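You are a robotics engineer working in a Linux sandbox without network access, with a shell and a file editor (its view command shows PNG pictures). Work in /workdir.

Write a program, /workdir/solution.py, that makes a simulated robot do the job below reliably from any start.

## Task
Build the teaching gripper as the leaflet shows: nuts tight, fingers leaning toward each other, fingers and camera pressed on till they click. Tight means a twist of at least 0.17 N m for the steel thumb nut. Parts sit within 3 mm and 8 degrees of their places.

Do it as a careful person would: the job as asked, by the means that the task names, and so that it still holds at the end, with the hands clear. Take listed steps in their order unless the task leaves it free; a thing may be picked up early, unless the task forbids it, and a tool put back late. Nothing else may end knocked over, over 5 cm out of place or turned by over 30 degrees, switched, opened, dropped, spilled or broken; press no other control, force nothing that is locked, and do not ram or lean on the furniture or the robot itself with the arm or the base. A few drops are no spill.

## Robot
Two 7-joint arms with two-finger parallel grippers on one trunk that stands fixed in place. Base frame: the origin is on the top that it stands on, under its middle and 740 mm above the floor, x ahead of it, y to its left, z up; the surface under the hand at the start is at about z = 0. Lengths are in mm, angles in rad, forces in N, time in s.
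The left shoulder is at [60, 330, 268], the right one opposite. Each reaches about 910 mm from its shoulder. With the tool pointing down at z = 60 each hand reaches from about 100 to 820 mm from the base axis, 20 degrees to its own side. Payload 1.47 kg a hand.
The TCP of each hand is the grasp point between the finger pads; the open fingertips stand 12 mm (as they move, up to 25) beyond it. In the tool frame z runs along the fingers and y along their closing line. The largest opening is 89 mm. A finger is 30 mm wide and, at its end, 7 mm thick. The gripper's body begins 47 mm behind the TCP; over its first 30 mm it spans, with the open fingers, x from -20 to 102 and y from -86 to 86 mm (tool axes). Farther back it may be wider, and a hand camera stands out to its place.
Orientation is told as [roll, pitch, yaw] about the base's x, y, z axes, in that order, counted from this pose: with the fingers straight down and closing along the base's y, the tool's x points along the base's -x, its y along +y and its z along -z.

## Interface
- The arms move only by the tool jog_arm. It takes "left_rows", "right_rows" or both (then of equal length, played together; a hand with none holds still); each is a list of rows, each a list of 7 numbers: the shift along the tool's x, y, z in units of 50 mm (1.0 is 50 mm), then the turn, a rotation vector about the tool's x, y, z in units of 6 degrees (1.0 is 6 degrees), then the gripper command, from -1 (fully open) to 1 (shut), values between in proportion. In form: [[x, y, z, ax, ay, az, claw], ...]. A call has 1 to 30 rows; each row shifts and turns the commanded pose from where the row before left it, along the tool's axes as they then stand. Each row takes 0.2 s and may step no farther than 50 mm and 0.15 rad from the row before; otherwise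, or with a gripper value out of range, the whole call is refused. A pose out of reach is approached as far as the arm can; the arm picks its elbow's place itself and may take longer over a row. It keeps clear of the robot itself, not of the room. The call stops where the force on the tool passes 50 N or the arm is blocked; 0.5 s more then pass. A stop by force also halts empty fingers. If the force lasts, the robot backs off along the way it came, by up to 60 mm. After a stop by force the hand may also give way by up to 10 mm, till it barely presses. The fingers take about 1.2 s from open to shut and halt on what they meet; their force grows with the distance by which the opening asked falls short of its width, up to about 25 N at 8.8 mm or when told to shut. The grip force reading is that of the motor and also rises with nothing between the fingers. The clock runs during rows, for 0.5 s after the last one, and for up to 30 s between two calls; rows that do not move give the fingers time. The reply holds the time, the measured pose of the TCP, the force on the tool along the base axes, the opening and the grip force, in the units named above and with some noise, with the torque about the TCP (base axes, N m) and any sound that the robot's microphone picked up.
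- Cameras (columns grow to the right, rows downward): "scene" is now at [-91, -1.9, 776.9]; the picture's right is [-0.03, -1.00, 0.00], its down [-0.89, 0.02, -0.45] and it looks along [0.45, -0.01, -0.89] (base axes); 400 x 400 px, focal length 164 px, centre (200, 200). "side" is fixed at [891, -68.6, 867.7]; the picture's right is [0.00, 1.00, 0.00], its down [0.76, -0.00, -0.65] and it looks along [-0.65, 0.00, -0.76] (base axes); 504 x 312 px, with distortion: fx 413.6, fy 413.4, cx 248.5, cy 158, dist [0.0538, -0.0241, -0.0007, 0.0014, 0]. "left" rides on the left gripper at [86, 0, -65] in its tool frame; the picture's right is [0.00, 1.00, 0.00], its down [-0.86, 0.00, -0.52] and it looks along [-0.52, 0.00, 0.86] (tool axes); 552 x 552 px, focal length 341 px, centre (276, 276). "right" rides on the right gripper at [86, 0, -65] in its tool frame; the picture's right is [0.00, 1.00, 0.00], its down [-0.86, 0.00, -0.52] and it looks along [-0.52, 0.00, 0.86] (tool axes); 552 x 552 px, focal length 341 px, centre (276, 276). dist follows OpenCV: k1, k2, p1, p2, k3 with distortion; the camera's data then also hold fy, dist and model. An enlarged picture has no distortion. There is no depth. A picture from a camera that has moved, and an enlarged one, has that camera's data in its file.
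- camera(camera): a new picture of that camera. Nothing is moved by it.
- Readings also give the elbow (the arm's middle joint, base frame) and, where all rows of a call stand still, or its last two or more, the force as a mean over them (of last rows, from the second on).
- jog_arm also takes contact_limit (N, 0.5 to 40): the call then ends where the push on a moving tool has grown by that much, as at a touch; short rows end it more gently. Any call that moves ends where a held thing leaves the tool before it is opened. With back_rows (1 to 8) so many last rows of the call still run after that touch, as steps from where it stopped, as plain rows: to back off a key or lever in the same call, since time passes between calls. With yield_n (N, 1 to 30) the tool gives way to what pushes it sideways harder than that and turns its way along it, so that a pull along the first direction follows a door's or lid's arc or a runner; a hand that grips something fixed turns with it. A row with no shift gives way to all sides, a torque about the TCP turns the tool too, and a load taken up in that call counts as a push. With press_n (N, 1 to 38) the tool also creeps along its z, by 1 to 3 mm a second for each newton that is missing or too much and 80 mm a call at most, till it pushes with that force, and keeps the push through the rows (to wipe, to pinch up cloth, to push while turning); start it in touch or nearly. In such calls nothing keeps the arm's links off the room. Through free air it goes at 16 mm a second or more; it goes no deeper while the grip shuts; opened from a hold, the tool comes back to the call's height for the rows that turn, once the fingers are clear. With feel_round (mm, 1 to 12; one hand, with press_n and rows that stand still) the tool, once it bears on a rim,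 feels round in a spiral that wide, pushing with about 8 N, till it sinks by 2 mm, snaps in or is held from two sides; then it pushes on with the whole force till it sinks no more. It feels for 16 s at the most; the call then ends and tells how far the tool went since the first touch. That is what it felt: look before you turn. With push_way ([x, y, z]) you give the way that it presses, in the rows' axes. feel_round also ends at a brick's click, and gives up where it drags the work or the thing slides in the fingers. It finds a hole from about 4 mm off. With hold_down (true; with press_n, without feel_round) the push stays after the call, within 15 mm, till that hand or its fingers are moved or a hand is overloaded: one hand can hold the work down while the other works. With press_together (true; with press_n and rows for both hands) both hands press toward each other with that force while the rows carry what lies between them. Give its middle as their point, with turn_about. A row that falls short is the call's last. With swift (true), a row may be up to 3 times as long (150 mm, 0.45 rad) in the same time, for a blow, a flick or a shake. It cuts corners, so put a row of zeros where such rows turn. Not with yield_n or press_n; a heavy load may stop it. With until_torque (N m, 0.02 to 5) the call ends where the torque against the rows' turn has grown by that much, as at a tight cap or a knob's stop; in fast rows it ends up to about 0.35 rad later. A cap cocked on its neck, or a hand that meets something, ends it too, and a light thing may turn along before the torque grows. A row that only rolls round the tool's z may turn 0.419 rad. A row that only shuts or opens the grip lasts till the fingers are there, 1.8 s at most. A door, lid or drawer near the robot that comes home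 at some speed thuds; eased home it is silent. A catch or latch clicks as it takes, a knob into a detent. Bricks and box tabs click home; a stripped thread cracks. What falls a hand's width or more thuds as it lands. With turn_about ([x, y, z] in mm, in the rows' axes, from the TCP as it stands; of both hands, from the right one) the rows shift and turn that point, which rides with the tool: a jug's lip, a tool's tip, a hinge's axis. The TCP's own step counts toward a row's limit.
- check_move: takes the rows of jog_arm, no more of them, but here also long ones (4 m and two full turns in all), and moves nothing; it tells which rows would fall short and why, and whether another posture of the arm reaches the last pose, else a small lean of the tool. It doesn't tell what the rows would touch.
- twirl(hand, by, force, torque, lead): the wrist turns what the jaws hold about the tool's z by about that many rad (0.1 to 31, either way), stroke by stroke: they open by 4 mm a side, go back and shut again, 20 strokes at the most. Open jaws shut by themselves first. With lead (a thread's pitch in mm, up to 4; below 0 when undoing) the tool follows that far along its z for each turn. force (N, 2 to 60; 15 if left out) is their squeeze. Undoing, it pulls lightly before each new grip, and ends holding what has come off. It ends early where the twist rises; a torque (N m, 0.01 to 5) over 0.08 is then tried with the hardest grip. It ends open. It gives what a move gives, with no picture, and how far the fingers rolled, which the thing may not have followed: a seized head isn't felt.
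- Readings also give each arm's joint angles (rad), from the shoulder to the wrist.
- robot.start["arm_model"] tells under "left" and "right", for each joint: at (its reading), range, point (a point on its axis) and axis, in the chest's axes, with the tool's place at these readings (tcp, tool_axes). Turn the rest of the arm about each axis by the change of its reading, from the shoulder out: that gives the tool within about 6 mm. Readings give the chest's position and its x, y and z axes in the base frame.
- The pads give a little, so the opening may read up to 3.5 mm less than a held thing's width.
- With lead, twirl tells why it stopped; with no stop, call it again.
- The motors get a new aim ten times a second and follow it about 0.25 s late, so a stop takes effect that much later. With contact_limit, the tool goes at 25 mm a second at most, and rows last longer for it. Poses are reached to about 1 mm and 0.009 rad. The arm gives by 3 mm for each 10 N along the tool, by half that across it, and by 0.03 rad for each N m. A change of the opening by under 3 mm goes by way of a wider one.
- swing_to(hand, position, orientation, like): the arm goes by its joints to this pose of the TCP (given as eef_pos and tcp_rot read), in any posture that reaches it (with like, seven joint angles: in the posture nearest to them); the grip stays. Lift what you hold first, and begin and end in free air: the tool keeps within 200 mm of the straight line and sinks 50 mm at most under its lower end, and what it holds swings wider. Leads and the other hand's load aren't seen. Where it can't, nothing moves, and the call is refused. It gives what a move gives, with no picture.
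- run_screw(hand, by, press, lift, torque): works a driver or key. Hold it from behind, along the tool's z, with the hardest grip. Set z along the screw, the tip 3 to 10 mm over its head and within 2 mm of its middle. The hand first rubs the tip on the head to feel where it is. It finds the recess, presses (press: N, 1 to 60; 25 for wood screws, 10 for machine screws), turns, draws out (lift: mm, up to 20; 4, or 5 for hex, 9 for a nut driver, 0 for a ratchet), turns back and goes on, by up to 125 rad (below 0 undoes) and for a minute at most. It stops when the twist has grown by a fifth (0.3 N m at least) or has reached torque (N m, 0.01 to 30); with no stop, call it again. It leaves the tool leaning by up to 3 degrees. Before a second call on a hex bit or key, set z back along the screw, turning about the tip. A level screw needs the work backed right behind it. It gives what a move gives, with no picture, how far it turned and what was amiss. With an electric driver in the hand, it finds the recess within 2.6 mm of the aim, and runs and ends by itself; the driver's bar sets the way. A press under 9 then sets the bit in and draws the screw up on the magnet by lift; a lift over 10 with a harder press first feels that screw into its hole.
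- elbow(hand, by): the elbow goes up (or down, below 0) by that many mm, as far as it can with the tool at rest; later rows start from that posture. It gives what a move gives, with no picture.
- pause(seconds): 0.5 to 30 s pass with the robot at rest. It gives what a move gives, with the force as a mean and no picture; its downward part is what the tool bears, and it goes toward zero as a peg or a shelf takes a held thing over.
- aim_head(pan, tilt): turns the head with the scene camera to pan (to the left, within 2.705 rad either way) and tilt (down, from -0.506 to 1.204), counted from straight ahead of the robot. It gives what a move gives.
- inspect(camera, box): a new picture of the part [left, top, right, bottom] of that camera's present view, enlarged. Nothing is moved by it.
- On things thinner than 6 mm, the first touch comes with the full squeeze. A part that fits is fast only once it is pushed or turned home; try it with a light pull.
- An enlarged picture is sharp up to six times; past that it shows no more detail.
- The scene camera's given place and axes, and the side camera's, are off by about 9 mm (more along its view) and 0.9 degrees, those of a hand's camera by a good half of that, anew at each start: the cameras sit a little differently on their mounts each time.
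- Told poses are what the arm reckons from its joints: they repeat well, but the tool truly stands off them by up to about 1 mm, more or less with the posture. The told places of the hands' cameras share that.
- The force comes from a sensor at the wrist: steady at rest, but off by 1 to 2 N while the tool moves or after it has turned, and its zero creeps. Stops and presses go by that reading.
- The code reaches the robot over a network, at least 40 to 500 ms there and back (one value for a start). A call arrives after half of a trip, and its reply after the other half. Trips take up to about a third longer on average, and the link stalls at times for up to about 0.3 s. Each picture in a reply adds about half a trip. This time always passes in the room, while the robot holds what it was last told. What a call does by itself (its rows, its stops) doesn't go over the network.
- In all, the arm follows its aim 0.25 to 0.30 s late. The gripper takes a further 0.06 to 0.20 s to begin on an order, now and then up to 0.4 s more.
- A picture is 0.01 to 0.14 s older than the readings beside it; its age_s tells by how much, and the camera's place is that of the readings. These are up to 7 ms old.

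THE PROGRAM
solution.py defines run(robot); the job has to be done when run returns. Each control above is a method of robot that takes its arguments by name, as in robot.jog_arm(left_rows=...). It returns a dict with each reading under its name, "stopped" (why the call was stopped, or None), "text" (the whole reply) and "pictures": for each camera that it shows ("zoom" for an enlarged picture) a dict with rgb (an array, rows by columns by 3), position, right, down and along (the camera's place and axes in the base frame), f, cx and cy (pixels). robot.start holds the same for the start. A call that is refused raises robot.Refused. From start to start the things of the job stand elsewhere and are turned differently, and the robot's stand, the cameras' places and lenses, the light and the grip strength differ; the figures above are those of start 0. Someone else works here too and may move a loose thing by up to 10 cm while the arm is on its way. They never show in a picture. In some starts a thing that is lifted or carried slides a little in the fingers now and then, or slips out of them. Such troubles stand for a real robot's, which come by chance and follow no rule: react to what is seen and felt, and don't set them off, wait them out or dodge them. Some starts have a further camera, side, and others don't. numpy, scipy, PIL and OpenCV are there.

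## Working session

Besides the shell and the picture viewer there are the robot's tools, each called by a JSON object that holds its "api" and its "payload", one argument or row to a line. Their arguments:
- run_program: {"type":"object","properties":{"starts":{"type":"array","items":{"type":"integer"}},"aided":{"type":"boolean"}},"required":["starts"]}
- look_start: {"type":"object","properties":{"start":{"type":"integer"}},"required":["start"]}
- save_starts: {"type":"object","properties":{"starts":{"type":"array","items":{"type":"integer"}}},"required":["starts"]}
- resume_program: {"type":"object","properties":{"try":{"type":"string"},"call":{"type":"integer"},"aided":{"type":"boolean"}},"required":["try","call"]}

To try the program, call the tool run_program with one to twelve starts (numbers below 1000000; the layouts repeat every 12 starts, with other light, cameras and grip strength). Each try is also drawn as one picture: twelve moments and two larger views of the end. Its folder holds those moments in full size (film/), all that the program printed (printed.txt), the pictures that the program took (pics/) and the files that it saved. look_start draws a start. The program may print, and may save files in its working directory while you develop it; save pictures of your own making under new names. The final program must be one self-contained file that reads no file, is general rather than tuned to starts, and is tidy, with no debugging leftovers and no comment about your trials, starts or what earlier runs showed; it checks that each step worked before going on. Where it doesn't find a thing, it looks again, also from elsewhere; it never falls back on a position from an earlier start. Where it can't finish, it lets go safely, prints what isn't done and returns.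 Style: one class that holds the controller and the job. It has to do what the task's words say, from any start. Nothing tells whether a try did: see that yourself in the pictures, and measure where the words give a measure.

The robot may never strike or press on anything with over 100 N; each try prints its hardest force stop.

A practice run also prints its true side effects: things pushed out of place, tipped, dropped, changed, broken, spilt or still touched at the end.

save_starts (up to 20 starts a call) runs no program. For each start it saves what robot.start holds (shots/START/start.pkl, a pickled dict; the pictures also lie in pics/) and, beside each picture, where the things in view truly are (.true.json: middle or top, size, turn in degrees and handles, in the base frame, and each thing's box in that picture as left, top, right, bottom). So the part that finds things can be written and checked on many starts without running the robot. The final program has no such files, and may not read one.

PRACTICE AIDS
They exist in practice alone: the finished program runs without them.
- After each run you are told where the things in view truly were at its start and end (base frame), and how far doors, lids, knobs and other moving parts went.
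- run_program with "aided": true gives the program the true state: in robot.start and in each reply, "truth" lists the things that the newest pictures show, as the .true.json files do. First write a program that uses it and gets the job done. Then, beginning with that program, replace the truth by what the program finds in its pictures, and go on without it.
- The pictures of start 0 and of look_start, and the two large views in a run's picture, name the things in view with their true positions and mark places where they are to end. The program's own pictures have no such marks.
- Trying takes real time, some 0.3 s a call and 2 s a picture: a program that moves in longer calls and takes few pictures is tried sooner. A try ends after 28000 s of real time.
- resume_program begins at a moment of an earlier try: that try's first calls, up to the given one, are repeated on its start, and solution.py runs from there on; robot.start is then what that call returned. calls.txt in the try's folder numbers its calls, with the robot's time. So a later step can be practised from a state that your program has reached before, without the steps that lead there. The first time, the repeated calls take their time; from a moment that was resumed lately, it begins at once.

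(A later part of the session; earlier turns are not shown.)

```bash
cd /workdir/dev; cat p3_vis.py
```

```text
# ---------------------------------------------------------------- seeing

View = namedtuple("View", "rgb slopes camera f centre")
Fit = namedtuple("Fit", "pose score seen count information")

WORK_AREA = np.array([[20.0, -620.0], [700.0, 620.0]])
RESTING = [5, 5, 0.5, 0.003, 0.003, 0.2]
NEUTRAL = 90
BORDER = 300
COLOUR_AXES = np.float32([[0.33, 0.34, 0.33], [0.7, 0.0, -0.7], [-0.5, 1.0, -0.5]])


def make_view(picture, camera):
    """A picture with its colour gradients and the pose of the camera that took it."""
    rgb = np.asarray(picture["rgb"], np.uint8)
    smooth = cv2.GaussianBlur(rgb.astype(np.float32), (0, 0), 0.8) @ COLOUR_AXES.T
    gain = 160 / (cv2.blur(cv2.blur(smooth[..., 0], (51, 51)), (51, 51))[..., None] + 30)
    slopes = [cv2.Scharr(smooth, cv2.CV_32F, i, 1 - i) / 32 * gain for i in (1, 0)]
    return View(rgb, slopes, camera, picture["f"], np.array([picture["cx"], picture["cy"]]) - 0.5)


def project(view, points):
    local = apply(inverse(view.camera), points)
    return view.centre + view.f * local[..., :2] / np.maximum(local[..., 2:], 1.0)


def on_level(view, pixels, z):
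    """Where the rays through these pixels meet the level plane at height z."""
    flat = (np.asarray(pixels, float) - view.centre) / view.f
    rays = np.concatenate([flat, np.ones(flat.shape[:-1] + (1,))], -1) @ view.camera[:3, :3].T
    return view.camera[:3, 3] + rays * (z - view.camera[2, 3]) / np.minimum(rays[..., 2:], -1e-3)


def sample(image, pixels):
    grid = pixels.reshape(len(pixels), -1, 2).astype(np.float32)
    values = cv2.remap(image, grid, None, cv2.INTER_LINEAR, borderMode=cv2.BORDER_CONSTANT)
    return values.reshape(pixels.shape[:-1] + image.shape[2:])


def hidden(points, eye, bodies, margin):
    """Which points lie behind one of the bodies (shape, pose), grown by the margin."""
    out = np.zeros(len(points), bool)
    for shape, T in bodies:
        back = inverse(T)
        local, source = apply(back, points), apply(back, eye)
        aside = np.linalg.norm(np.cross(unit(local - source), shape.middle - source), axis=1)
        near = np.flatnonzero(aside < radius_of(shape) + 3)
        for sides in shape.planes if len(near) else ():
            a = local[near] @ sides[:, :3].T + sides[:, 3] - margin
            b = sides[:, :3] @ source + sides[:, 3] - margin
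            t = a / np.where(np.abs(a - b) < 1e-9, 1e-9, a - b)
            enter = np.where(a > 0, np.where(b > 0, 2.0, t), 0.0).max(1)
            out[near] |= enter < np.where((a <= 0) & (b > 0), t, 1.0).min(1)
    return out


def facing_edges(shape, eye):
    """The edge points that show from this place, their tangents, and which of them lie on an outline."""
    rays = unit(eye - shape.points)
    facing = np.einsum("nij,nj->ni", shape.faces, rays) > 0
    rim = facing[:, 0] ^ facing[:, 1]
    keep = rim | (facing.all(1) & shape.sharp)
    outward = unit(shape.faces[keep].sum(1))
    across = unit(np.cross(shape.tangents[keep], rays[keep]))
    across *= np.sign((across * outward).sum(1, keepdims=True))
    rim, tangents = rim[keep], shape.tangents[keep]
    points = shape.points[keep] + shape.radii[keep, None] * np.where(rim[:, None], across, outward)
    keep = ~hidden(points, eye, [(shape, np.eye(4))], -0.1 - 0.45 * shape.radii.max())
    return points[keep], tangents[keep], rim[keep]


def visible_edges(shape, T, view, others=()):
    """The facing edges of a posed shape that lie in a view and that nothing hides, and their share of all."""
    eye = view.camera[:3, 3]
    points, tangents, rim = facing_edges(shape, apply(inverse(T), eye))
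    world = apply(T, points)
    pixels = project(view, world)
    keep = (pixels > 3).all(1) & (pixels < np.array(view.rgb.shape[1::-1]) - 4).all(1)
    keep[keep] = ~hidden(world[keep], eye, others, 0.6)
    return points[keep], tangents[keep], rim[keep], keep.mean()


def pixels_per_mm(view, point):
    return view.f / max(apply(inverse(view.camera), point)[2], 60.0)


def edge_lines(view, T, points, tangents):
    """Pixels and unit normals of posed edge points."""
    pixels = project(view, apply(T, points))
    along = unit(project(view, apply(T, points + 0.1 * tangents)) - pixels)
    return pixels, along[..., ::-1] * [1, -1]


def nearest_edges(view, pixels, normals, reach):
    """Offsets along the normals to the likeliest edges in the picture, and how clear those are (0 to 1)."""
    steps = np.linspace(-1, 1, 41) * (2 * reach + 2)
    grid = pixels[:, None] + normals[:, None] * steps[None, :, None]
    gx, gy = (sample(slope, grid) for slope in view.slopes)
    nx, ny = normals[:, 0, None, None], normals[:, 1, None, None]
    across = np.linalg.norm(gx * nx + gy * ny, axis=2)
    strength = np.maximum(across - np.linalg.norm(gx * ny - gy * nx, axis=2), 0)
    left, middle, right = across[:, :-2], across[:, 1:-1], across[:, 2:]
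    merit = np.sqrt(strength[:, 1:-1]) * ((middle > left) & (middle >= right))
    best = (merit * np.exp(-0.5 * (steps[1:-1] / reach) ** 2)).argmax(1)
    at = np.arange(len(pixels)), best
    bend = np.maximum(2 * middle[at] - left[at] - right[at], 1e-6)
    offsets = steps[best + 1] + np.clip((right[at] - left[at]) / bend, -1, 1) * (steps[1] - steps[0]) / 2
    return offsets, merit[at] ** 4 / (merit[at] ** 4 + 2.5 ** 2)


def fit_pose(shape, T, views, spread, reach, others=(), expected=None):
    """Refines a pose so that the shape's edges lie on the pictures' edges.

    spread is how far each of the six pose values may be off the expected pose;
    reach is how far (mm) an edge is sought at first.
    """
    expected = T if expected is None else expected
    prior = np.diag(1 / np.asarray(spread, float) ** 2)
    scales = [pixels_per_mm(view, apply(T, shape.middle)) for view in views]
    finest = [max(1.0, 0.2 * scale) for scale in scales]
    rounds = 4 + int(max(0.0, np.log(reach * scales[0] / finest[0]) / np.log(1.35)))
    for turn in range(rounds):
        if turn % 3 == 0:
            edges = [visible_edges(shape, T, view, others) for view in views]
        slopes, offsets, weights, widths, rims = [], [], [], [], []
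        for view, scale, fine, (points, tangents, rim, _) in zip(views, scales, finest, edges):
            if len(points) < 8:
                continue
            width = max(fine, reach * scale / 1.35 ** turn)
            pixels, normals = edge_lines(view, T, points, tangents)
            offset, clear = nearest_edges(view, pixels, normals, width)
            world = apply(T, points)
            local = apply(inverse(view.camera), world)
            slope = np.c_[normals, -(normals * local[:, :2]).sum(1) / local[:, 2]] * view.f / local[:, 2:]
            slope = slope @ view.camera[:3, :3].T
            slopes.append(np.c_[slope, np.cross(world - T[:3, 3], slope)])
            offsets.append(offset)
            weights.append(clear)
            widths.append(np.full(len(points), width))
            rims.append(np.where(rim, 1.0, 0.4))
        if not slopes:
            return Fit(T, 0.0, 0.0, 0.0, np.zeros((6, 6)))
        J, offset, clear, width, worth = map(np.concatenate, (slopes, offsets, weights, widths, rims))
        step = np.zeros(6)
        for _ in range(4):
            agree = 1 / (1 + ((offset - J @ step) / width) ** 2) ** 2
            weight = clear * worth * agree / width ** 2 * min(1.0, 150 / len(J))
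            information = J.T @ (J * weight[:, None])
            step = np.linalg.solve(information + prior, J.T @ (weight * offset) - prior @ difference(T, expected))
        T = nudged(T, step)
    close = np.exp(-0.5 * ((offset - J @ step) / (1.2 * width)) ** 2)
    return Fit(T, np.average(clear * close, weights=worth), np.mean([e[3] for e in edges]), worth.sum(), information)


def edge_maps(view, mask=None):
    """For eight directions, how clear an edge lies at or beside each pixel; masked pixels stay neutral."""
    gx, gy = view.slopes
    xx, xy, yy = (gx * gx).sum(2), (gx * gy).sum(2), (gy * gy).sum(2)
    across = [np.sqrt(np.abs(xx * np.cos(a) ** 2 + xy * np.sin(2 * a) + yy * np.sin(a) ** 2))
              for a in np.arange(8, dtype=np.float32) * np.float32(np.pi / 8)]
    strengths = [np.maximum(across[k] - across[k - 4], 0) ** 2 for k in range(8)]
    maps = np.array([cv2.dilate(np.uint8(255 * s / (s + 4.0 ** 2)), np.ones((3, 3))) for s in strengths])
    if mask is not None:
        maps[:, mask] = NEUTRAL
    return np.pad(maps, ((0, 0), (BORDER, BORDER), (BORDER, BORDER)), constant_values=NEUTRAL)


@functools.lru_cache(maxsize=None)
def template(kind, direction):
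    """A fixed number of edge points and their tangents, as seen from afar in this direction."""
    shape = SHAPES[kind]
    points, tangents, rim = facing_edges(shape, shape.middle + 900 * unit(np.array(direction, float)))
    picks = np.repeat(np.arange(len(points)), np.where(rim, 3, 1))
    picks = picks[np.linspace(0, len(picks) - 1, 64 if radius_of(shape) < 120 else 192).astype(int)]
    return np.array([points[picks], points[picks] + 0.1 * tangents[picks]])


def match(kind, view, maps, poses, reach):
    """Slides the shape, in each of the poses, up to reach pixels over the edge maps.

    Gives the best score and place for each pose.
    """
    poses, middle = np.array(poses), SHAPES[kind].middle
    middles = poses[:, :3, :3] @ middle + poses[:, :3, 3]
    directions = np.rint(6 * unit(np.einsum("nji,nj->ni", poses[:, :3, :3], view.camera[:3, 3] - middles)))
    points = np.array([template(kind, tuple(direction)) for direction in directions])
    pixels = project(view, np.einsum("nij,nabj->nabi", poses[:, :3, :3], points) + poses[:, None, None, :3, 3])
    along = pixels[:, 1] - pixels[:, 0]
    layers = np.rint(np.arctan2(along[..., 0], -along[..., 1]) * 8 / np.pi).astype(int) % 8
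    reach, (_, height, width) = int(min(reach, BORDER // 2)), maps.shape
    u, v = np.clip(np.rint(pixels[:, 0]) + BORDER, reach, np.array([width, height]) - reach - 1).astype(int).T
    steps = np.arange(-reach, reach + 1, int(np.clip(1.5 * pixels_per_mm(view, middles[0]), 2, 4)))
    shifts = np.stack(np.meshgrid(steps, steps), -1).reshape(-1, 2)
    cells, offsets = (layers * height + v.T) * width + u.T, shifts @ [1, width]
    scores = np.array([maps.take(row[:, None] + offsets).sum(0, dtype=np.uint16) for row in cells])
    found = project(view, middles) + shifts[scores.argmax(1)]
    poses[:, :3, 3] += on_level(view, found, middles[:, 2:]) - middles
    return scores.max(1) / 255 / cells.shape[1], poses


def best_fit(kind, view, poses, reach, spread, others=(), tries=3):
    """The best fit of a shape that lies, in one of the poses, within reach pixels of where that pose has it."""
    scores, found = match(kind, view, edge_maps(view), poses, reach)
    first = 2 + 1.5 / pixels_per_mm(view, found[0][:3, 3])
    fits = [fit_pose(SHAPES[kind], found[i], [view], spread, first, others) for i in np.argsort(-scores)[:tries]]
    return max(fits, key=lambda fit: fit.score)


def slid_fit(kind, expected, view, jaws, up):
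    """The best fit of a held part that has slid or turned between the jaws; all is given in the hand's frame."""
    shape, pads = SHAPES[kind], pose(z=-15)
    slides = [np.array([x, 0, 0]) - up * [1, 0, 1] * fall for x in (-6, -3, 0, 3, 6) for fall in range(-4, 15, 2)]
    poses = [pose(*slide) @ pads @ pose(pitch=a * DEG) @ inverse(pads) @ expected
             for slide in slides for a in range(-72, 73, 6)]
    zoom = min(1.0, 2.0 / pixels_per_mm(view, expected[:3, 3]))
    small = make_view({"rgb": cv2.resize(view.rgb, None, fx=zoom, fy=zoom, interpolation=cv2.INTER_AREA),
                       "f": view.f * zoom, "cx": (view.centre[0] + 0.5) * zoom, "cy": (view.centre[1] + 0.5) * zoom},
                      view.camera)
    scores, _ = match(kind, small, edge_maps(small), poses, 0)
    fits = [fit_pose(shape, poses[i], [view], [2, 0.3, 2, 0.01, 0.1, 0.01], 1.5, jaws) for i in np.argsort(-scores)[:12]]
    return max(fits, key=lambda fit: fit.score * min(1.0, fit.seen / 0.3))


def sighting(carrier, view, fit, floor, of_base):
    """What a fit tells of a camera's mount: the pose of its carrier, that of the thing in the camera, a weight."""
    covariance = 0.3 * np.linalg.inv(fit.information + 1e-6 * np.eye(6)) + np.diag(np.repeat(floor, 3) ** 2)
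    return carrier, inverse(view.camera) @ fit.pose, np.linalg.cholesky(np.linalg.inv(covariance)).T, of_base


def fit_mount(sightings, mount, mount_spread, base, base_spread):
    """The camera's mount and the base's pose that agree best with sightings of the base and of the jaws."""
    def misfit(x):
        errors = [weight @ difference(carrier @ nudged(mount, x[:6]) @ seen, nudged(base, x[6:]) if of_base else carrier)
                  for carrier, seen, weight, of_base in sightings]
        return np.concatenate([x / spread] + errors)

    spread = np.r_[np.repeat(mount_spread, 3), base_spread]
    x = least_squares(misfit, np.zeros(12), x_scale=np.repeat([1, 0.01, 1, 0.01], 3), loss="soft_l1", f_scale=2).x
    return nudged(mount, x[:6]), nudged(base, x[6:])


def covered(view, bodies, margin, level=0.0):
    """The pixels in which the bodies hide the level plane, or which show it outside the work area."""
    side = len(view.rgb)
    ticks = (np.arange(side // 4) + 0.5) * side / (side // 4) - 0.5
    ground = on_level(view, np.stack(np.meshgrid(ticks, ticks), -1).reshape(-1, 2), level)
    mask = ((ground[:, :2] < WORK_AREA[0]) | (ground[:, :2] > WORK_AREA[1])).any(1)
    mask[~mask] = hidden(ground[~mask], view.camera[:3, 3], bodies, margin)
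    return cv2.resize(mask.reshape(side // 4, -1).astype(np.float32), (side, side)) > 0.3


def colour_fits(kind, T, view, table, others):
    """Whether the picture has the part's colour, relative to the table's, where this pose puts it."""
    shape = SHAPES[kind]
    points = apply(T, shape.skin[::len(shape.skin) // 100])
    pixels = project(view, points[~hidden(points, view.camera[:3, 3], others + [(shape, T)], -0.7)])
    pixels = pixels[((pixels > 0) & (pixels < len(view.rgb) - 1)).all(1)]
    if len(pixels) < 8:
        return False
    red, green, blue = np.log((sample(view.rgb, pixels) + 5.0) / (table + 5.0)).T
    colour, (low, high) = np.median([green, red - green, blue - green], axis=1), np.transpose(PARTS[kind].colour)
    return bool(((colour > low) & (colour < high)).all())


def share_hidden(body, eye, others):
    shape, T = body
    return hidden(apply(T, shape.skin[::4]), eye, others, 0.0).mean()


def in_line(first, second, eye):
    """Whether one of two bodies mostly covers the other, as seen from the eye."""
    return any(hidden(eye + 3 * (apply(T, shape.skin[::4]) - eye), eye, [other], 0.5).mean() > 0.45
               for (shape, T), other in ((first, second), (second, first)))


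def evidence(fit):
    return (fit.score - 0.42) * np.sqrt(fit.count)


def find_parts(view, stances, known, level=0.0):
    """The parts that stand on a level plane beside the known bodies, as pairs of kind and fit.

    stances gives, for each kind sought, the poses about the origin in which it may stand.
    """
    mask = covered(view, known, 1.5, level)
    if mask.all():
        return []
    maps, table = edge_maps(view, mask), np.median(view.rgb[~mask], axis=0)
    busy = maps[:, BORDER:-BORDER, BORDER:-BORDER].max(0) > 190
    cell = int(np.clip(view.f * min(0.14, 48 / view.camera[2, 3]), 40, 140))
    candidates = []
    for top, left in itertools.product(range(0, len(busy), cell), repeat=2):
        if busy[top:top + cell, left:left + cell].sum() < 25:
            continue
        for kind, poses in stances.items():
            poses = raised(poses, level)
            middles = poses[:, :3, :3] @ SHAPES[kind].middle + poses[:, :3, 3]
            poses[:, :3, 3] += on_level(view, [[left + cell / 2, top + cell / 2]], middles[:, 2:]) - middles
            scores, poses = match(kind, view, maps, poses, 0.6 * cell)
            candidates += [(scores[i], kind, poses[i]) for i in np.argsort(-scores)[:3] if scores[i] > 0.5]
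    fits, tried = [], []
    for score, kind, T in sorted(candidates, key=lambda candidate: -candidate[0]):
        middle = apply(T, SHAPES[kind].middle)
        rivals = [best for best, other, at in tried if other == kind and np.linalg.norm(at - middle) < 15]
        if len(rivals) < 4 and score > max(rivals, default=0) - 0.08 and colour_fits(kind, T, view, table, known):
            tried.append((score, kind, middle))
            fits.append((kind, fit_pose(SHAPES[kind], T, [view], RESTING, 2.5, known)))
    found = []
    for kind, fit in sorted(fits, key=lambda pair: -evidence(pair[1])):
        if convincing(kind, fit) and not any(in_line((SHAPES[kind], fit.pose), (SHAPES[other], rival.pose),
                                                     view.camera[:3, 3]) for other, rival in found):
            found.append((kind, fit))
    return found


def convincing(kind, fit):
    return fit.score > PARTS[kind].score and fit.seen > 0.65
```

```bash
cd /workdir/dev; cat p4_arm.py p5_plan.py
```

```text
# ---------------------------------------------------------------- the arms' kinematics

# barred lists the poses of the hand that the arm turned out not to reach.
Arm = namedtuple("Arm", "axes points tool limits barred")


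def joint_motions(axes, points, angles):
    """For rows of joint angles, the rigid motion of each link: an array of rows x joints x 4 x 4."""
    angles = np.atleast_2d(angles)
    motion, out = np.tile(np.eye(4), (len(angles), 1, 1)), []
    for axis, point, angle in zip(axes, points, angles.T):
        turn = np.tile(np.eye(4), (len(angles), 1, 1))
        turn[:, :3, :3] = Rotation.from_rotvec(angle[:, None] * axis).as_matrix()
        turn[:, :3, 3] = point - turn[:, :3, :3] @ point
        motion = motion @ turn
        out.append(motion)
    return np.stack(out, 1)


def make_arm(model, chest):
    """The arm with all joints at zero, in the base frame."""
    axes, points = unit(np.array(model["axis"])) @ chest[:3, :3].T, apply(chest, model["point"])
    tool = pose(*model["tcp"])
    tool[:3, :3] = Rotation.from_matrix(np.array(model["tool_axes"]).T).as_matrix()
    back = joint_motions(axes, points, -np.array(model["at"]))[0]
    return Arm(np.einsum("nij,nj->ni", back[:, :3, :3], axes), np.array([apply(*both) for both in zip(back, points)]),
               back[6] @ chest @ tool, np.array(model["range"]), [])


def angle_about(axis, a, b):
    return np.arctan2((np.cross(a, b) * axis).sum(-1), (a * b).sum(-1))


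def postures(arm, tool, margin=0.1):
    """All joint angles, in steps of the last joint, that put the tool at this pose."""
    def frames(first, second):
        third = unit(np.cross(first, second))
        return np.stack([first, np.cross(third, first), third], -1)

    shoulder, wrist = arm.points[0], np.r_[arm.points[4], 1]
    q = np.zeros((2 * 119, 7))
    q[:, 6] = np.tile(np.linspace(*(arm.limits[6] + [margin, -margin]), 119), 2)
    last = tool @ inverse(arm.tool) @ joint_motions(arm.axes[6:], arm.points[6:], -q[:, 6:])[:, 0]
    span, hinge = (last @ wrist)[:, :3] - shoulder, last[:, :3, :3] @ arm.axes[5]
    bends = np.linspace(3.3, 0.42, 200)
    spans = (joint_motions(arm.axes[3:4], arm.points[3:4], bends[:, None])[:, 0] @ wrist)[:, :3] - shoulder
    q[:, 3] = np.interp(np.linalg.norm(span, axis=1), np.linalg.norm(spans, axis=1), bends)
    bent = joint_motions(arm.axes[3:4], arm.points[3:4], q[:, 3:4])[:, 0]
    span0, forearm0, span = unit((bent @ wrist)[:, :3] - shoulder), bent[:, :3, :3] @ arm.axes[4], unit(span)
    aside = unit(np.cross(hinge, span))
    ahead = np.cross(aside, hinge)
    cosine = (forearm0 * span0).sum(1) / (ahead * span).sum(1)
    sine = np.sqrt(np.maximum(1 - cosine ** 2, 0)) * np.repeat([1, -1], 119)
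    forearm = ahead * cosine[:, None] + aside * sine[:, None]
    upper = frames(span, forearm) @ frames(span0, forearm0).transpose(0, 2, 1)
    valid = (np.abs(cosine) < 1) & (q[:, 3] > 0.55)
    out = []
    for side in (1, -1):
        second = side * unit(np.cross(arm.axes[0], upper @ arm.axes[2]))
        q[:, 0] = angle_about(arm.axes[0], arm.axes[1], second)
        q[:, 1] = angle_about(second, arm.axes[2], upper @ arm.axes[2])
        q[:, 2] = angle_about(upper @ arm.axes[2], second, upper @ arm.axes[1])
        q[:, 4] = angle_about(forearm, upper @ arm.axes[5], hinge)
        q[:, 5] = angle_about(hinge, forearm * np.sign(arm.axes[4] @ arm.axes[6]), last[:, :3, :3] @ arm.axes[6])
        within = ((q >= arm.limits[:, 0] + margin - 1e-9) & (q <= arm.limits[:, 1] - margin + 1e-9)).all(1)
        out.append(q[valid & within])
    return np.vstack(out)


def body_room(arm, q):
    """For each posture, how far the wrist and forearm keep from both shoulders and from the head's pole."""
    motions = joint_motions(arm.axes, arm.points, q)
    elbow, wrist = ((motions[:, 3] @ np.r_[arm.points[i], 1])[:, :3] for i in (3, 4))
    flange = (motions[:, 6] @ arm.tool @ [0, 0, -235, 1])[:, :3]
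    balls = np.array([flange, wrist, 0.7 * wrist + 0.3 * elbow, 0.4 * wrist + 0.6 * elbow])
    x, y, z = arm.points[0]
    rooms = [np.linalg.norm(balls - arm.points[0], axis=2) - 72, np.linalg.norm(balls[..., :2], axis=2) - 35,
             np.hypot(np.maximum(np.linalg.norm(balls[..., :2] - [x, -y], axis=2) - 70, 0), balls[..., 2] - z) - 70]
    return np.min(rooms, axis=(0, 1)) - 52


def posture_costs(arm, q):
    """How awkward each posture is: twisted out of the arm's plane, near a joint's limit or folded tight."""
    room = np.minimum(q - arm.limits[:, 0], arm.limits[:, 1] - q)
    return (0.4 * (q[:, 2] ** 2 + q[:, 4] ** 2) + 0.08 * q[:, 0] ** 2 + 0.03 * q[:, 6] ** 2
            + 8 * (np.maximum(0.5 - room, 0) ** 2).sum(1) + 2 * np.maximum(1.4 - q[:, 3], 0) ** 2)


def best_posture(arm, T, near=None):
    """The easiest posture for a pose of the hand, or the one nearest to given angles, and its cost."""
    q = postures(arm, T @ DOWN)
    room = body_room(arm, q) if len(q) else np.zeros(0)
    q, room = q[room > 0], room[room > 0]
    if not len(q):
        return None, np.inf
    if near is None:
        misses = [difference(T, barred) / np.repeat([70, 1.2], 3) for barred in arm.barred]
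        costs = posture_costs(arm, q) + np.maximum(1.5 - room / 30, 0) ** 2 + sum(5 * np.exp(-m @ m) for m in misses)
    else:
        costs = ((q - near) ** 2).sum(1)
    return q[costs.argmin()], costs.min()


def hand_poses(arm, q):
    return joint_motions(arm.axes, arm.points, q)[:, 6] @ arm.tool @ DOWN


# ---------------------------------------------------------------- planning grasps

# A grip is a pair of opposite faces: the turns of the hand that close on them, their distance,
# their middle, their half width and half height, and how much worse than the best grip it is.
Grip = namedtuple("Grip", "yaws width middle half cost")
Grasp = namedtuple("Grasp", "pose width opening cost")
Plan = namedtuple("Plan", "cost hand grasp pick place")

ALONG_Y, ALONG_X = (0, np.pi), (np.pi / 2, -np.pi / 2)
GRIPS = {
    "pinion": [Grip((0,), 39.2, (0, 0, 6), (4.5, 4.5), 0)],
    "rack": [Grip(ALONG_Y, 16, (0, 0, 17), (8, 8), 0), Grip(ALONG_X, 16, (0, 0, 20), (8, 5), 0.6),
             Grip(ALONG_X, 18.9, (-24.55, 45, 6), (10, 4), 3)],
    "spacer": [Grip((0,), 16, (0, 0, 6.5), (1.5, 6.5), 0)],
    "cover": [Grip(ALONG_X[:1], 80, (0, 0, 2.5), (14, 2.5), 0)],
    "nut": [Grip((0,), 24.4, (0, 0, 10), (2, 5.5), 0)],
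    "finger": [Grip(ALONG_X, 22, (0, 0, 12), (11, 7), 0), Grip(ALONG_X, 20, (0, 7, 36), (7, 12), 0.8),
               Grip(ALONG_Y, 24, (0, 0, 10), (10, 9), 1), Grip(ALONG_Y, 8, (0, 13, 59), (7, 8), 2)],
    "tip": [Grip(ALONG_Y[:1], 17, (0, 0, 14), (10, 9), 0), Grip(ALONG_X[:1], 23, (0, 0, 14), (8, 9), 0.2)],
    "camera": [Grip(ALONG_X[:1], 24, (0, 0, 12), (14, 9), 0), Grip(ALONG_Y[:1], 42, (0, 0, 12), (11, 9), 0.2)],
}
FAR = 30.0


def distance(bodies, points):
    """About how near the points come to the bodies, up to FAR; below zero inside them."""
    least = FAR
    for shape, T in bodies:
        local = apply(inverse(T), points)
        local = local[((local > shape.corners.min(0) - least) & (local < shape.corners.max(0) + least)).all(1)]
        for sides in shape.planes if len(local) else ():
            least = min(least, (sides[:, :3] @ local.T + sides[:, 3:]).max(0).min())
        if least < 0:
            break
    return least


def lowest(shape, T):
    return apply(T, shape.corners)[:, 2].min() - shape.radii.max()


def skin_of(bodies, around=None, reach=0.0):
    points = np.vstack([apply(T, shape.skin) for shape, T in bodies])
    return points if around is None else points[np.linalg.norm(points[:, :2] - around[:2], axis=1) < reach + points[:, 2]]


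def hand_clearance(T, opening, points):
    """The room that the hand leaves to the table and the points; its coarser parts need more."""
    jaws, links = hand_bodies(T, opening)
    floor = min(2 * lowest(*jaws) - 2, lowest(*links) - 4, lowest(HAND_CAMERA, T) - 4)
    if floor < 0:
        return floor
    return min(floor, distance([jaws], points), distance([links], points) - 2, distance([(HAND_CAMERA, T)], points) - 4)


@functools.lru_cache(maxsize=None)
def grasps_of(kind):
    """The ways to hold a part, best first, as poses of the hand in the part's frame."""
    grasps = []
    for grip in GRIPS[kind]:
        face = np.array(list(itertools.product(np.linspace(-1, 1, 7), [0], np.linspace(-1, 1, 9))))
        face *= grip.half[0], 0, grip.half[1]
        for pitch, aside, depth in itertools.product(np.r_[-180:180:15, -22, 22], (0, 4, -4, 8, -8, 12, -12),
                                                     (1, 4, 7, 10)):
            T = pose(pitch=pitch * DEG) @ pose(aside, 0, -depth)
            x, _, z = apply(inverse(T), face).T
            share = ((np.abs(x) < 14.1) & (z > 1.9)).mean()
            cost = grip.cost + 3 * (1 - share) ** 2 + 0.06 * abs(aside) + 0.03 * (10 - depth)
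            grasps += [Grasp(pose(*grip.middle, yaw) @ T @ pose(z=fingertip(grip.width)), grip.width,
                             min(grip.width + slack, WIDEST), cost + extra)
                       for yaw in grip.yaws for slack, extra in ((10, 0), (5, 0.7)) if share > 0.3]
    return sorted(grasps, key=lambda grasp: grasp.cost)


def hold_finder(arm, kind, poses, bodies):
    """A function that gives the cheapest way for the arm to hold a part at one of the poses with a given grasp."""
    stances = np.vstack([T @ symmetries(kind) for T in poses])
    points, awkward = skin_of(bodies, stances[0, :3, 3], 110), {}

    def best_hold(grasp, limit):
        holds, best = stances @ grasp.pose, (np.inf, None)
        key = grasp.pose[:3, :3].tobytes()
        if key not in awkward:
            fitting = np.flatnonzero((holds[:, 2, 2] > np.cos(68 * DEG)) & (np.abs(holds[:, 2, 1]) < 0.6))
            awkward[key] = sorted(
                (1.5 * tilt_of(holds[i]) + 4 * abs(holds[i, 2, 1]) + best_posture(arm, holds[i])[1]
                 + 2 * share_hidden((SHAPES[kind], stances[i]), apply(holds[i], [-86, 0, 100]), bodies), i)
                for i in fitting)
        for cost, i in awkward[key]:
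            if cost >= limit:
                break
            room = hand_clearance(holds[i], grasp.opening, points)
            cost += 0.2 * max(5 - room, 0) ** 2 + 0.02 * max(15 - room, 0)
            if room > 0.6 and cost < limit and distance(hand_bodies(holds[i], grasp.width)[:1], points) > 0.6:
                limit, best = cost - 0.1, (cost, holds[i])
        return best

    return best_hold


def plan_move(arms, kind, start, goals, bodies, limit):
    """The cheapest way for one of the arms to take a part from its pose to one of the goals, or None."""
    finders = {hand: [hold_finder(arm, kind, poses, bodies) for poses in ([start], goals)] for hand, arm in arms.items()}
    plan = None
    for grasp, (hand, (at_start, at_goal)) in itertools.product(grasps_of(kind), finders.items()):
        cost = grasp.cost + np.linalg.norm(start[:2, 3] - arms[hand].points[0, :2]) / 400
        pick_cost, pick = at_start(grasp, limit - cost)
        if pick is None:
            continue
        place_cost, place = at_goal(grasp, limit - cost - pick_cost)
        if place is not None and distance(hand_bodies(grasp.pose, grasp.width + 3), SHAPES[kind].skin) > 0:
            plan = Plan(cost + pick_cost + place_cost, hand, grasp, pick, place)
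            limit = plan.cost - 0.3
    return plan


def way_out(body, T, width, points):
    """The level shift that frees a grasped part from under or beside other things before it is lifted."""
    shape, stance = body
    back = T[:3, 2]

    def room(shift):
        slide = [pose(*(shift * share + 2 * UP)) for share in (0.3, 0.6, 1)]
        lift = [pose(*(shift + 2 * UP + back * height)) for height in range(0, 61, 5)]
        return min([distance([(shape, step @ stance)], points) for step in lift]
                   + [distance([(shape, step @ stance)], points) + 2 for step in slide]
                   + [hand_clearance(step @ T, width, points) + 2 for step in slide])

    best = np.zeros(3)
    for length in (4, 8, 14, 22, 35):
        if room(best) > 2.5:
            break
        best = max([best, *circle(length, 0, count=12)], key=room)
    return best
```

```bash
cd /workdir/dev; sed -n 1,330p p6_job.py
```

```text
# ---------------------------------------------------------------- the job

Thing = namedtuple("Thing", "kind pose")

# A step puts a part at a seat, given in the frame of the base or of an earlier step's part;
# entry is how high above the seat the part first meets its support.
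Step = namedtuple("Step", "name kind support seat entry rest", defaults=[0.0])
STEPS = [
    Step("pinion", "pinion", "base", pose(), 12.5),
    Step("rack 1", "rack", "base", pose(y=-50), 12),
    Step("rack 2", "rack", "base", pose(y=50, yaw=np.pi), 12),
    *[Step(f"spacer {n}", "spacer", "base", pose(x, y), 30.3) for n, (x, y) in enumerate(STUDS, 1)],
    Step("cover", "cover", "base", pose(z=13), 27),
    *[Step(f"nut {n}", "nut", "base", pose(x, y, 18), 12.3, 6.5) for n, (x, y) in enumerate(STUDS, 1)],
    *[Step(f"finger {n}", "finger", f"rack {n}", pose(z=25), 15) for n in (1, 2)],
    *[Step(f"tip {n}", "tip", f"finger {n}", pose(0, 13, 50), 18) for n in (1, 2)],
    Step("camera", "camera", "base", pose(72.1), 8),
]
SIDES = {"left": 1, "right": -1}


def camera_pose(picture):
    T = pose(*picture["position"])
    T[:3, :3] = Rotation.from_matrix(np.c_[picture["right"], picture["down"], picture["along"]]).as_matrix()
    return T


def body_of(thing):
    return SHAPES[thing.kind], thing.pose


def middle_of(thing):
    return apply(thing.pose, SHAPES[thing.kind].middle)


class Builder:
    """Controls the robot and builds the teaching gripper, with one hand at work at a time."""

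    def __init__(self, robot):
        self.robot = robot
        self.state = dict(robot.start)
        chest = pose(*self.state["chest position"])
        chest[:3, :3] = np.transpose(self.state["chest axes"])
        self.arms = {hand: make_arm(self.state["arm_model"][hand], chest) for hand in SIDES}
        self.mounts = {hand: inverse(self.told(hand)) @ camera_pose(self.state["pictures"][hand]) for hand in SIDES}
        self.mounts["scene"] = np.eye(4)
        self.lenses = dict(self.state["pictures"])
        self.hand = "left"
        self.aim = self.told()
        self.claws = dict.fromkeys(SIDES, -1.0)
        self.furniture = [(POLE, pose())] + [(COLUMN, pose(*arm.points[0, :2])) for arm in self.arms.values()]
        self.bases = {}     # the base's pose as each arm reckons it
        self.built = {}     # the parts in their seats, by step, in the base's frame
        self.loose = []
        self.heard = ""
        self.width = 0.0    # the held part's width between the jaws
        self.held = None    # the part in the working hand, in that hand's frame

    # ------------------------------------------------------------ what is where

    def told(self, hand=None):
        hand = hand or self.hand
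        roll, pitch, yaw = self.state[f"{hand}_tcp_rot"]
        return pose(*self.state[f"{hand}_eef_pos"], yaw, pitch, roll)

    def opening(self):
        return self.state[f"{self.hand}_opening"]

    def joints(self):
        return np.array(self.state[f"{self.hand}_joint angles"])

    def assembly(self):
        if not self.bases:
            return {}
        base = self.bases[self.hand]
        return {"base": Thing("base", base), **{name: Thing(kind, base @ T) for name, (kind, T) in self.built.items()}}

    def bodies(self, but=None):
        """All that stands about, but for one loose thing or one named part of the assembly."""
        things = [thing for name, thing in self.assembly().items() if name != but]
        return self.furniture + [body_of(thing) for thing in things + self.loose if thing is not but]

    def own_bodies(self):
        T = self.told()
        return hand_bodies(T, self.opening()) + ([(SHAPES[self.held.kind], T @ self.held.pose)] if self.held else [])

    def seat(self, step):
        return self.assembly()[step.support].pose @ step.seat

    # ------------------------------------------------------------ moving

    def call(self, control, **arguments):
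        reply = getattr(self.robot, control)(**arguments)
        self.state.update(reply)
        self.heard += str(reply.get("heard", ""))
        return reply

    def play(self, rows, **options):
        rows = [[*map(float, row), self.claws[self.hand]] for row in rows]
        return self.call("jog_arm", **{f"{self.hand}_rows": rows}, **options)

    def jog(self, *goals, step=20.0, **options):
        """Moves the hand in straight lines through the goals; tells whether nothing stopped it."""
        rows, T = [], self.aim
        for goal in goals:
            move = difference(goal, T)
            count = int(max(np.linalg.norm(move[:3]) / step, np.linalg.norm(move[3:]) / 0.1)) + 1
            for _ in range(count):
                axes = (T @ DOWN)[:3, :3]
                rows.append(np.r_[move[:3] @ axes / 50, move[3:] @ axes / (6 * DEG)] / count)
                T = nudged(T, move / count)
        rows.append(np.zeros(6))
        for first in range(0, len(rows), 30):
            if self.play(rows[first:first + 30], **options)["stopped"]:
                self.aim = self.told()
                return False
        self.aim = T
        return True

    def settle(self, goal):
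        """Brings the hand close to the goal, anew from above, since the joints do not follow very small steps."""
        self.jog(goal, step=6)
        for _ in range(3):
            error = difference(goal, self.told())
            if np.linalg.norm(error[:2]) < 0.35 or np.linalg.norm(error[:3]) > 4:
                break
            aim = nudged(self.aim, error * [0.7, 0.7, 0, 0, 0, 0.7])
            self.jog(raised(aim, 4), aim, step=4)

    def set_opening(self, opening):
        self.claws[self.hand] = float(np.clip(1 - 2 * opening / WIDEST, -1, 1))
        return self.play(np.zeros((3, 6)))

    def room_along(self, path, points):
        """The least room that the hand and its load leave at these poses."""
        rooms = []
        for T in path:
            near = points[points[:, 2] > T[2, 3] - 150]
            rooms.append(hand_clearance(T, self.opening(), near))
            if self.held:
                load = SHAPES[self.held.kind], T @ self.held.pose
                rooms += [lowest(*load), distance([load], near)]
        return min(rooms)

    def way_up(self, T, posture, height, points):
        """A pose in free air, at this height and well clear of the robot, that lies in a clear line from T."""
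        arm, rise = self.arms[self.hand], max(height - T[2, 3], 0)
        for ahead in (0, 30, 60, 100):
            free = pose(ahead, 0, rise) @ T
            q = best_posture(arm, free, posture)[0]
            line = [pose(ahead * share, 0, rise * share) @ T for share in np.linspace(0, 1, 8)]
            if (q is not None and body_room(arm, q)[0] > 38
                    and self.room_along(line, points) >= min(5, self.room_along([T], points) - 1)):
                return free, q
        return None, None

    def swing(self, goal, posture):
        try:
            reply = self.call("swing_to", hand=self.hand, position=goal[:3, 3].tolist(), like=posture.tolist(),
                              orientation=Rotation.from_matrix(goal[:3, :3]).as_euler("xyz").tolist())
        except self.robot.Refused:
            return False
        self.aim = self.told() if reply["stopped"] else goal
        return not reply["stopped"]

    def is_at(self, goal, within=4.0):
        return np.linalg.norm(difference(goal, self.told()) * np.repeat([1, 60], 3)) < within

    def travel(self, goal, toward=None):
        """Takes the hand over all obstacles to the goal, in a posture that suits the pose it goes toward next."""
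        arm, points = self.arms[self.hand], skin_of(self.bodies())
        toward = goal if toward is None else toward
        wanted, low, refusals = best_posture(arm, toward)[0], min(self.aim[2, 3], goal[2, 3]), 0
        for height in np.arange(low, max(low + 1, 420), 20) if wanted is not None else ():
            start, first = self.way_up(self.aim, self.joints(), height + 60 * refusals, points)
            end, last = self.way_up(goal, wanted, height + 60 * refusals, points)
            if start is None or end is None:
                continue
            path = hand_poses(arm, np.linspace(first, last, 3 + int(14 * np.abs(last - first).max())))
            if self.room_along(path, points) < 14:
                continue
            if not (self.is_at(start) or self.jog(start)):
                return False
            if self.swing(end, last):
                if self.is_at(goal) or (self.jog(goal) and self.is_at(goal)):
                    return True
                break
            refusals += 1
            if refusals == 3 or not self.is_at(start):
                break
        if not self.lost_load():
            arm.barred.append(toward)
        return False

    def park(self):
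        shoulder, side = self.arms[self.hand].points[0], SIDES[self.hand]
        rest = pose(shoulder[0] + 110, shoulder[1] + 330 * side, 330, 130 * DEG * side)
        return np.linalg.norm(rest[:3, 3] - self.aim[:3, 3]) < 20 or self.travel(rest)

    def use(self, hand):
        if hand != self.hand:
            self.park()
            self.hand = hand
            self.aim = self.told()

    # ------------------------------------------------------------ looking

    def look(self, camera=None, at=None, size=0.0):
        """A view from the head's or the working hand's camera: all of it, or a field of this size about a point."""
        camera = camera or self.hand
        lens = self.lenses[camera]
        T = (camera_pose(lens) if camera == "scene" else self.told()) @ self.mounts[camera]
        if at is None:
            return make_view(self.robot.camera(camera=camera)["pictures"][camera], T)
        local, side = apply(inverse(T), at), len(lens["rgb"])
        width = int(np.clip(size * lens["f"] / local[2], side / 6, side))
        corner = np.array([lens["cx"], lens["cy"]]) + lens["f"] * local[:2] / local[2] - width / 2
        left, top = (int(value) for value in np.clip(corner, 0, side - width))
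        reply = self.robot.inspect(camera=camera, box=[left, top, left + width, top + width])
        return make_view(reply["pictures"]["zoom"], T)

    def looking_at(self, point, reach, yaw, pitch):
        """The hand's pose that has the point this far before its camera, clear above the jaws in the picture."""
        T = pose(yaw=yaw, pitch=pitch)
        T[:3, 3] = point - apply(T @ self.mounts[self.hand], reach * unit(np.array([0, -0.18, 1])))
        return T

    def find_base(self):
        """The head camera's view that shows the base, and the base's fit in it."""
        for x, y in ((450, 30), (300, 0), (350, 250), (350, -250)):
            view = self.look("scene", np.array([x, y, 50]), 780)
            poses = [pose(x - 60, y, PLATE_HEIGHT, a * DEG) for a in range(-180, 180, 4)]
            fit = best_fit("base", view, poses, 110, [20, 20, 20, 0.005, 0.005, 0.1])
            if fit.score > 0.6:
                return view, fit
        return None, None

    def find_leaflet(self, view):
        poses = [pose(x, y, 0, a * DEG) for a in range(-24, 25, 3) for x in range(400, 601, 66)
                 for y in range(-240, 241, 80)]
        rough = best_fit("leaflet", view, poses, 30, [30, 30, 2, 0.001, 0.005, 0.1]).pose
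        fits = [fit_pose(SHAPES["leaflet"], rough @ pose(x, yaw=a * DEG), [view], [30, 30, 2, 0.001, 0.005, 0.1], 3)
                for x in (-12, -6, 0, 6) for a in (-1, 0, 1)]
        return max(fits, key=lambda fit: fit.score)

    def calibrate(self):
        """Measures the working hand's camera mount and the base's pose; gives the views used, or None."""
        hand, sightings, shots = self.hand, [], []
        rough = pose(*self.bases[hand][:2, 3], PLATE_HEIGHT, yaw_of(self.bases[hand]))
        solve = functools.partial(fit_mount, sightings, self.mounts[hand], [6, 0.012], rough, [50, 50, 1, 0.002, 0.002, 1])
        for yaw, pitch in ((200, 21), (110, 0), (20, 21), (65, 30), (155, 10), (245, 10)):
            if len(shots) == 3:
                break
            if not self.travel(self.looking_at(self.bases[hand][:3, 3], 240, SIDES[hand] * yaw * DEG, pitch * DEG)):
                continue
            view = self.look()
            poses = [self.bases[hand] @ pose(z=z, yaw=a * DEG) for a in range(-4, 5, 2) for z in range(-12, 13, 6)]
            fit = best_fit("base", view, poses, 70, [10, 10, 10, 0.03, 0.03, 0.05], self.own_bodies())
            if fit.score > 0.62:
                sightings.append(sighting(self.told(), view, fit, [0.2, 0.0015], True))
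                shots.append((self.told(), view))
                self.mounts[hand], self.bases[hand] = solve()
        if len(shots) < 2:
            return None
        for T, view in shots:
            view = view._replace(camera=T @ self.mounts[hand])
            fit = fit_pose(jaws_shape(round(self.opening(), 1)), T, [view], [1, 1, 1.5, 0.003, 0.003, 0.003], 1.5,
                           hand_bodies(T, WIDEST)[1:])
            if fit.score > 0.5:
                sightings.append(sighting(T, view, fit, [0.1, 0.003], False))
        self.mounts[hand], self.bases[hand] = solve()
        return [(view._replace(camera=T @ self.mounts[hand]), hand_bodies(T, WIDEST)) for T, view in shots]

    def prepare(self):
        """Clears the head's view, finds the base and the leaflet, measures the cameras and finds the parts."""
        self.use("right")
        self.park()
        self.call("aim_head", pan=0.0, tilt=1.1)
        self.lenses["scene"] = self.robot.camera(camera="scene")["pictures"]["scene"]
        view, fit = self.find_base()
        if fit is None:
            return False
        self.bases = dict.fromkeys(SIDES, pose(*fit.pose[:2, 3], PLATE_HEIGHT, yaw_of(fit.pose)))
        self.furniture.append((SHAPES["leaflet"], self.find_leaflet(view).pose))
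        shots = []
        for hand in ("right", "left"):
            self.use(hand)
            taken = self.calibrate()
            if taken is None:
                return False
            shots += taken
            if hand == "right":
                self.mounts["scene"] = fit_mount([sighting(view.camera, view, fit, [1, 0.002], True)], np.eye(4),
                                                 [12, 0.016], self.bases[hand], np.repeat([0.1, 0.001], 3))[0]
                view = view._replace(camera=view.camera @ self.mounts["scene"])
                self.furniture[-1] = SHAPES["leaflet"], self.find_leaflet(view).pose
                self.survey()
        for view, jaws in shots[::2]:
            self.review(view, jaws)
        return True

    def survey(self, fallen=None):
        """Looks over the whole table with the head camera."""
        self.park()
        for x, y in itertools.product((190, 430), (260, 0, -260)):
            self.review(self.look("scene", np.array([x, y, 0]), 380), [], fallen=fallen)

    def review(self, view, jaws, doubted=None, fallen=None):
        """Brings the loose things up to date with a view: moves, drops and adds them.

        A doubted thing has to be found afresh; parts of the fallen kind are also sought lying down.
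        """
        fixed = self.furniture + [body_of(thing) for thing in self.assembly().values()] + jaws
        shoulders = [(SHOULDER, pose(*arm.points[0, :2])) for arm in self.arms.values()]
        kept, eye = [], view.camera[:3, 3]
        for thing in self.others(doubted):
            fit = fit_pose(*body_of(thing), [view], RESTING, 3, self.bodies(but=thing) + jaws)
            plain = (fit.seen > 0.7 and unit(eye - middle_of(thing))[2] > 0.65
                     and share_hidden(body_of(thing), eye, shoulders) < 0.1)
            if not plain:
                kept.append(thing)
            elif convincing(thing.kind, fit):
                kept.append(Thing(thing.kind, fit.pose))
        kinds = {step.kind for step in STEPS if step.name not in self.built}
        stances = {kind: all_stances(kind) if kind == fallen else upright_stances(kind) for kind in kinds}
        found = find_parts(view, stances, fixed + list(map(body_of, kept)))
        self.loose = kept + [Thing(kind, fit.pose) for kind, fit in found]

    def others(self, thing):
        return [other for other in self.loose if other is not thing]
```

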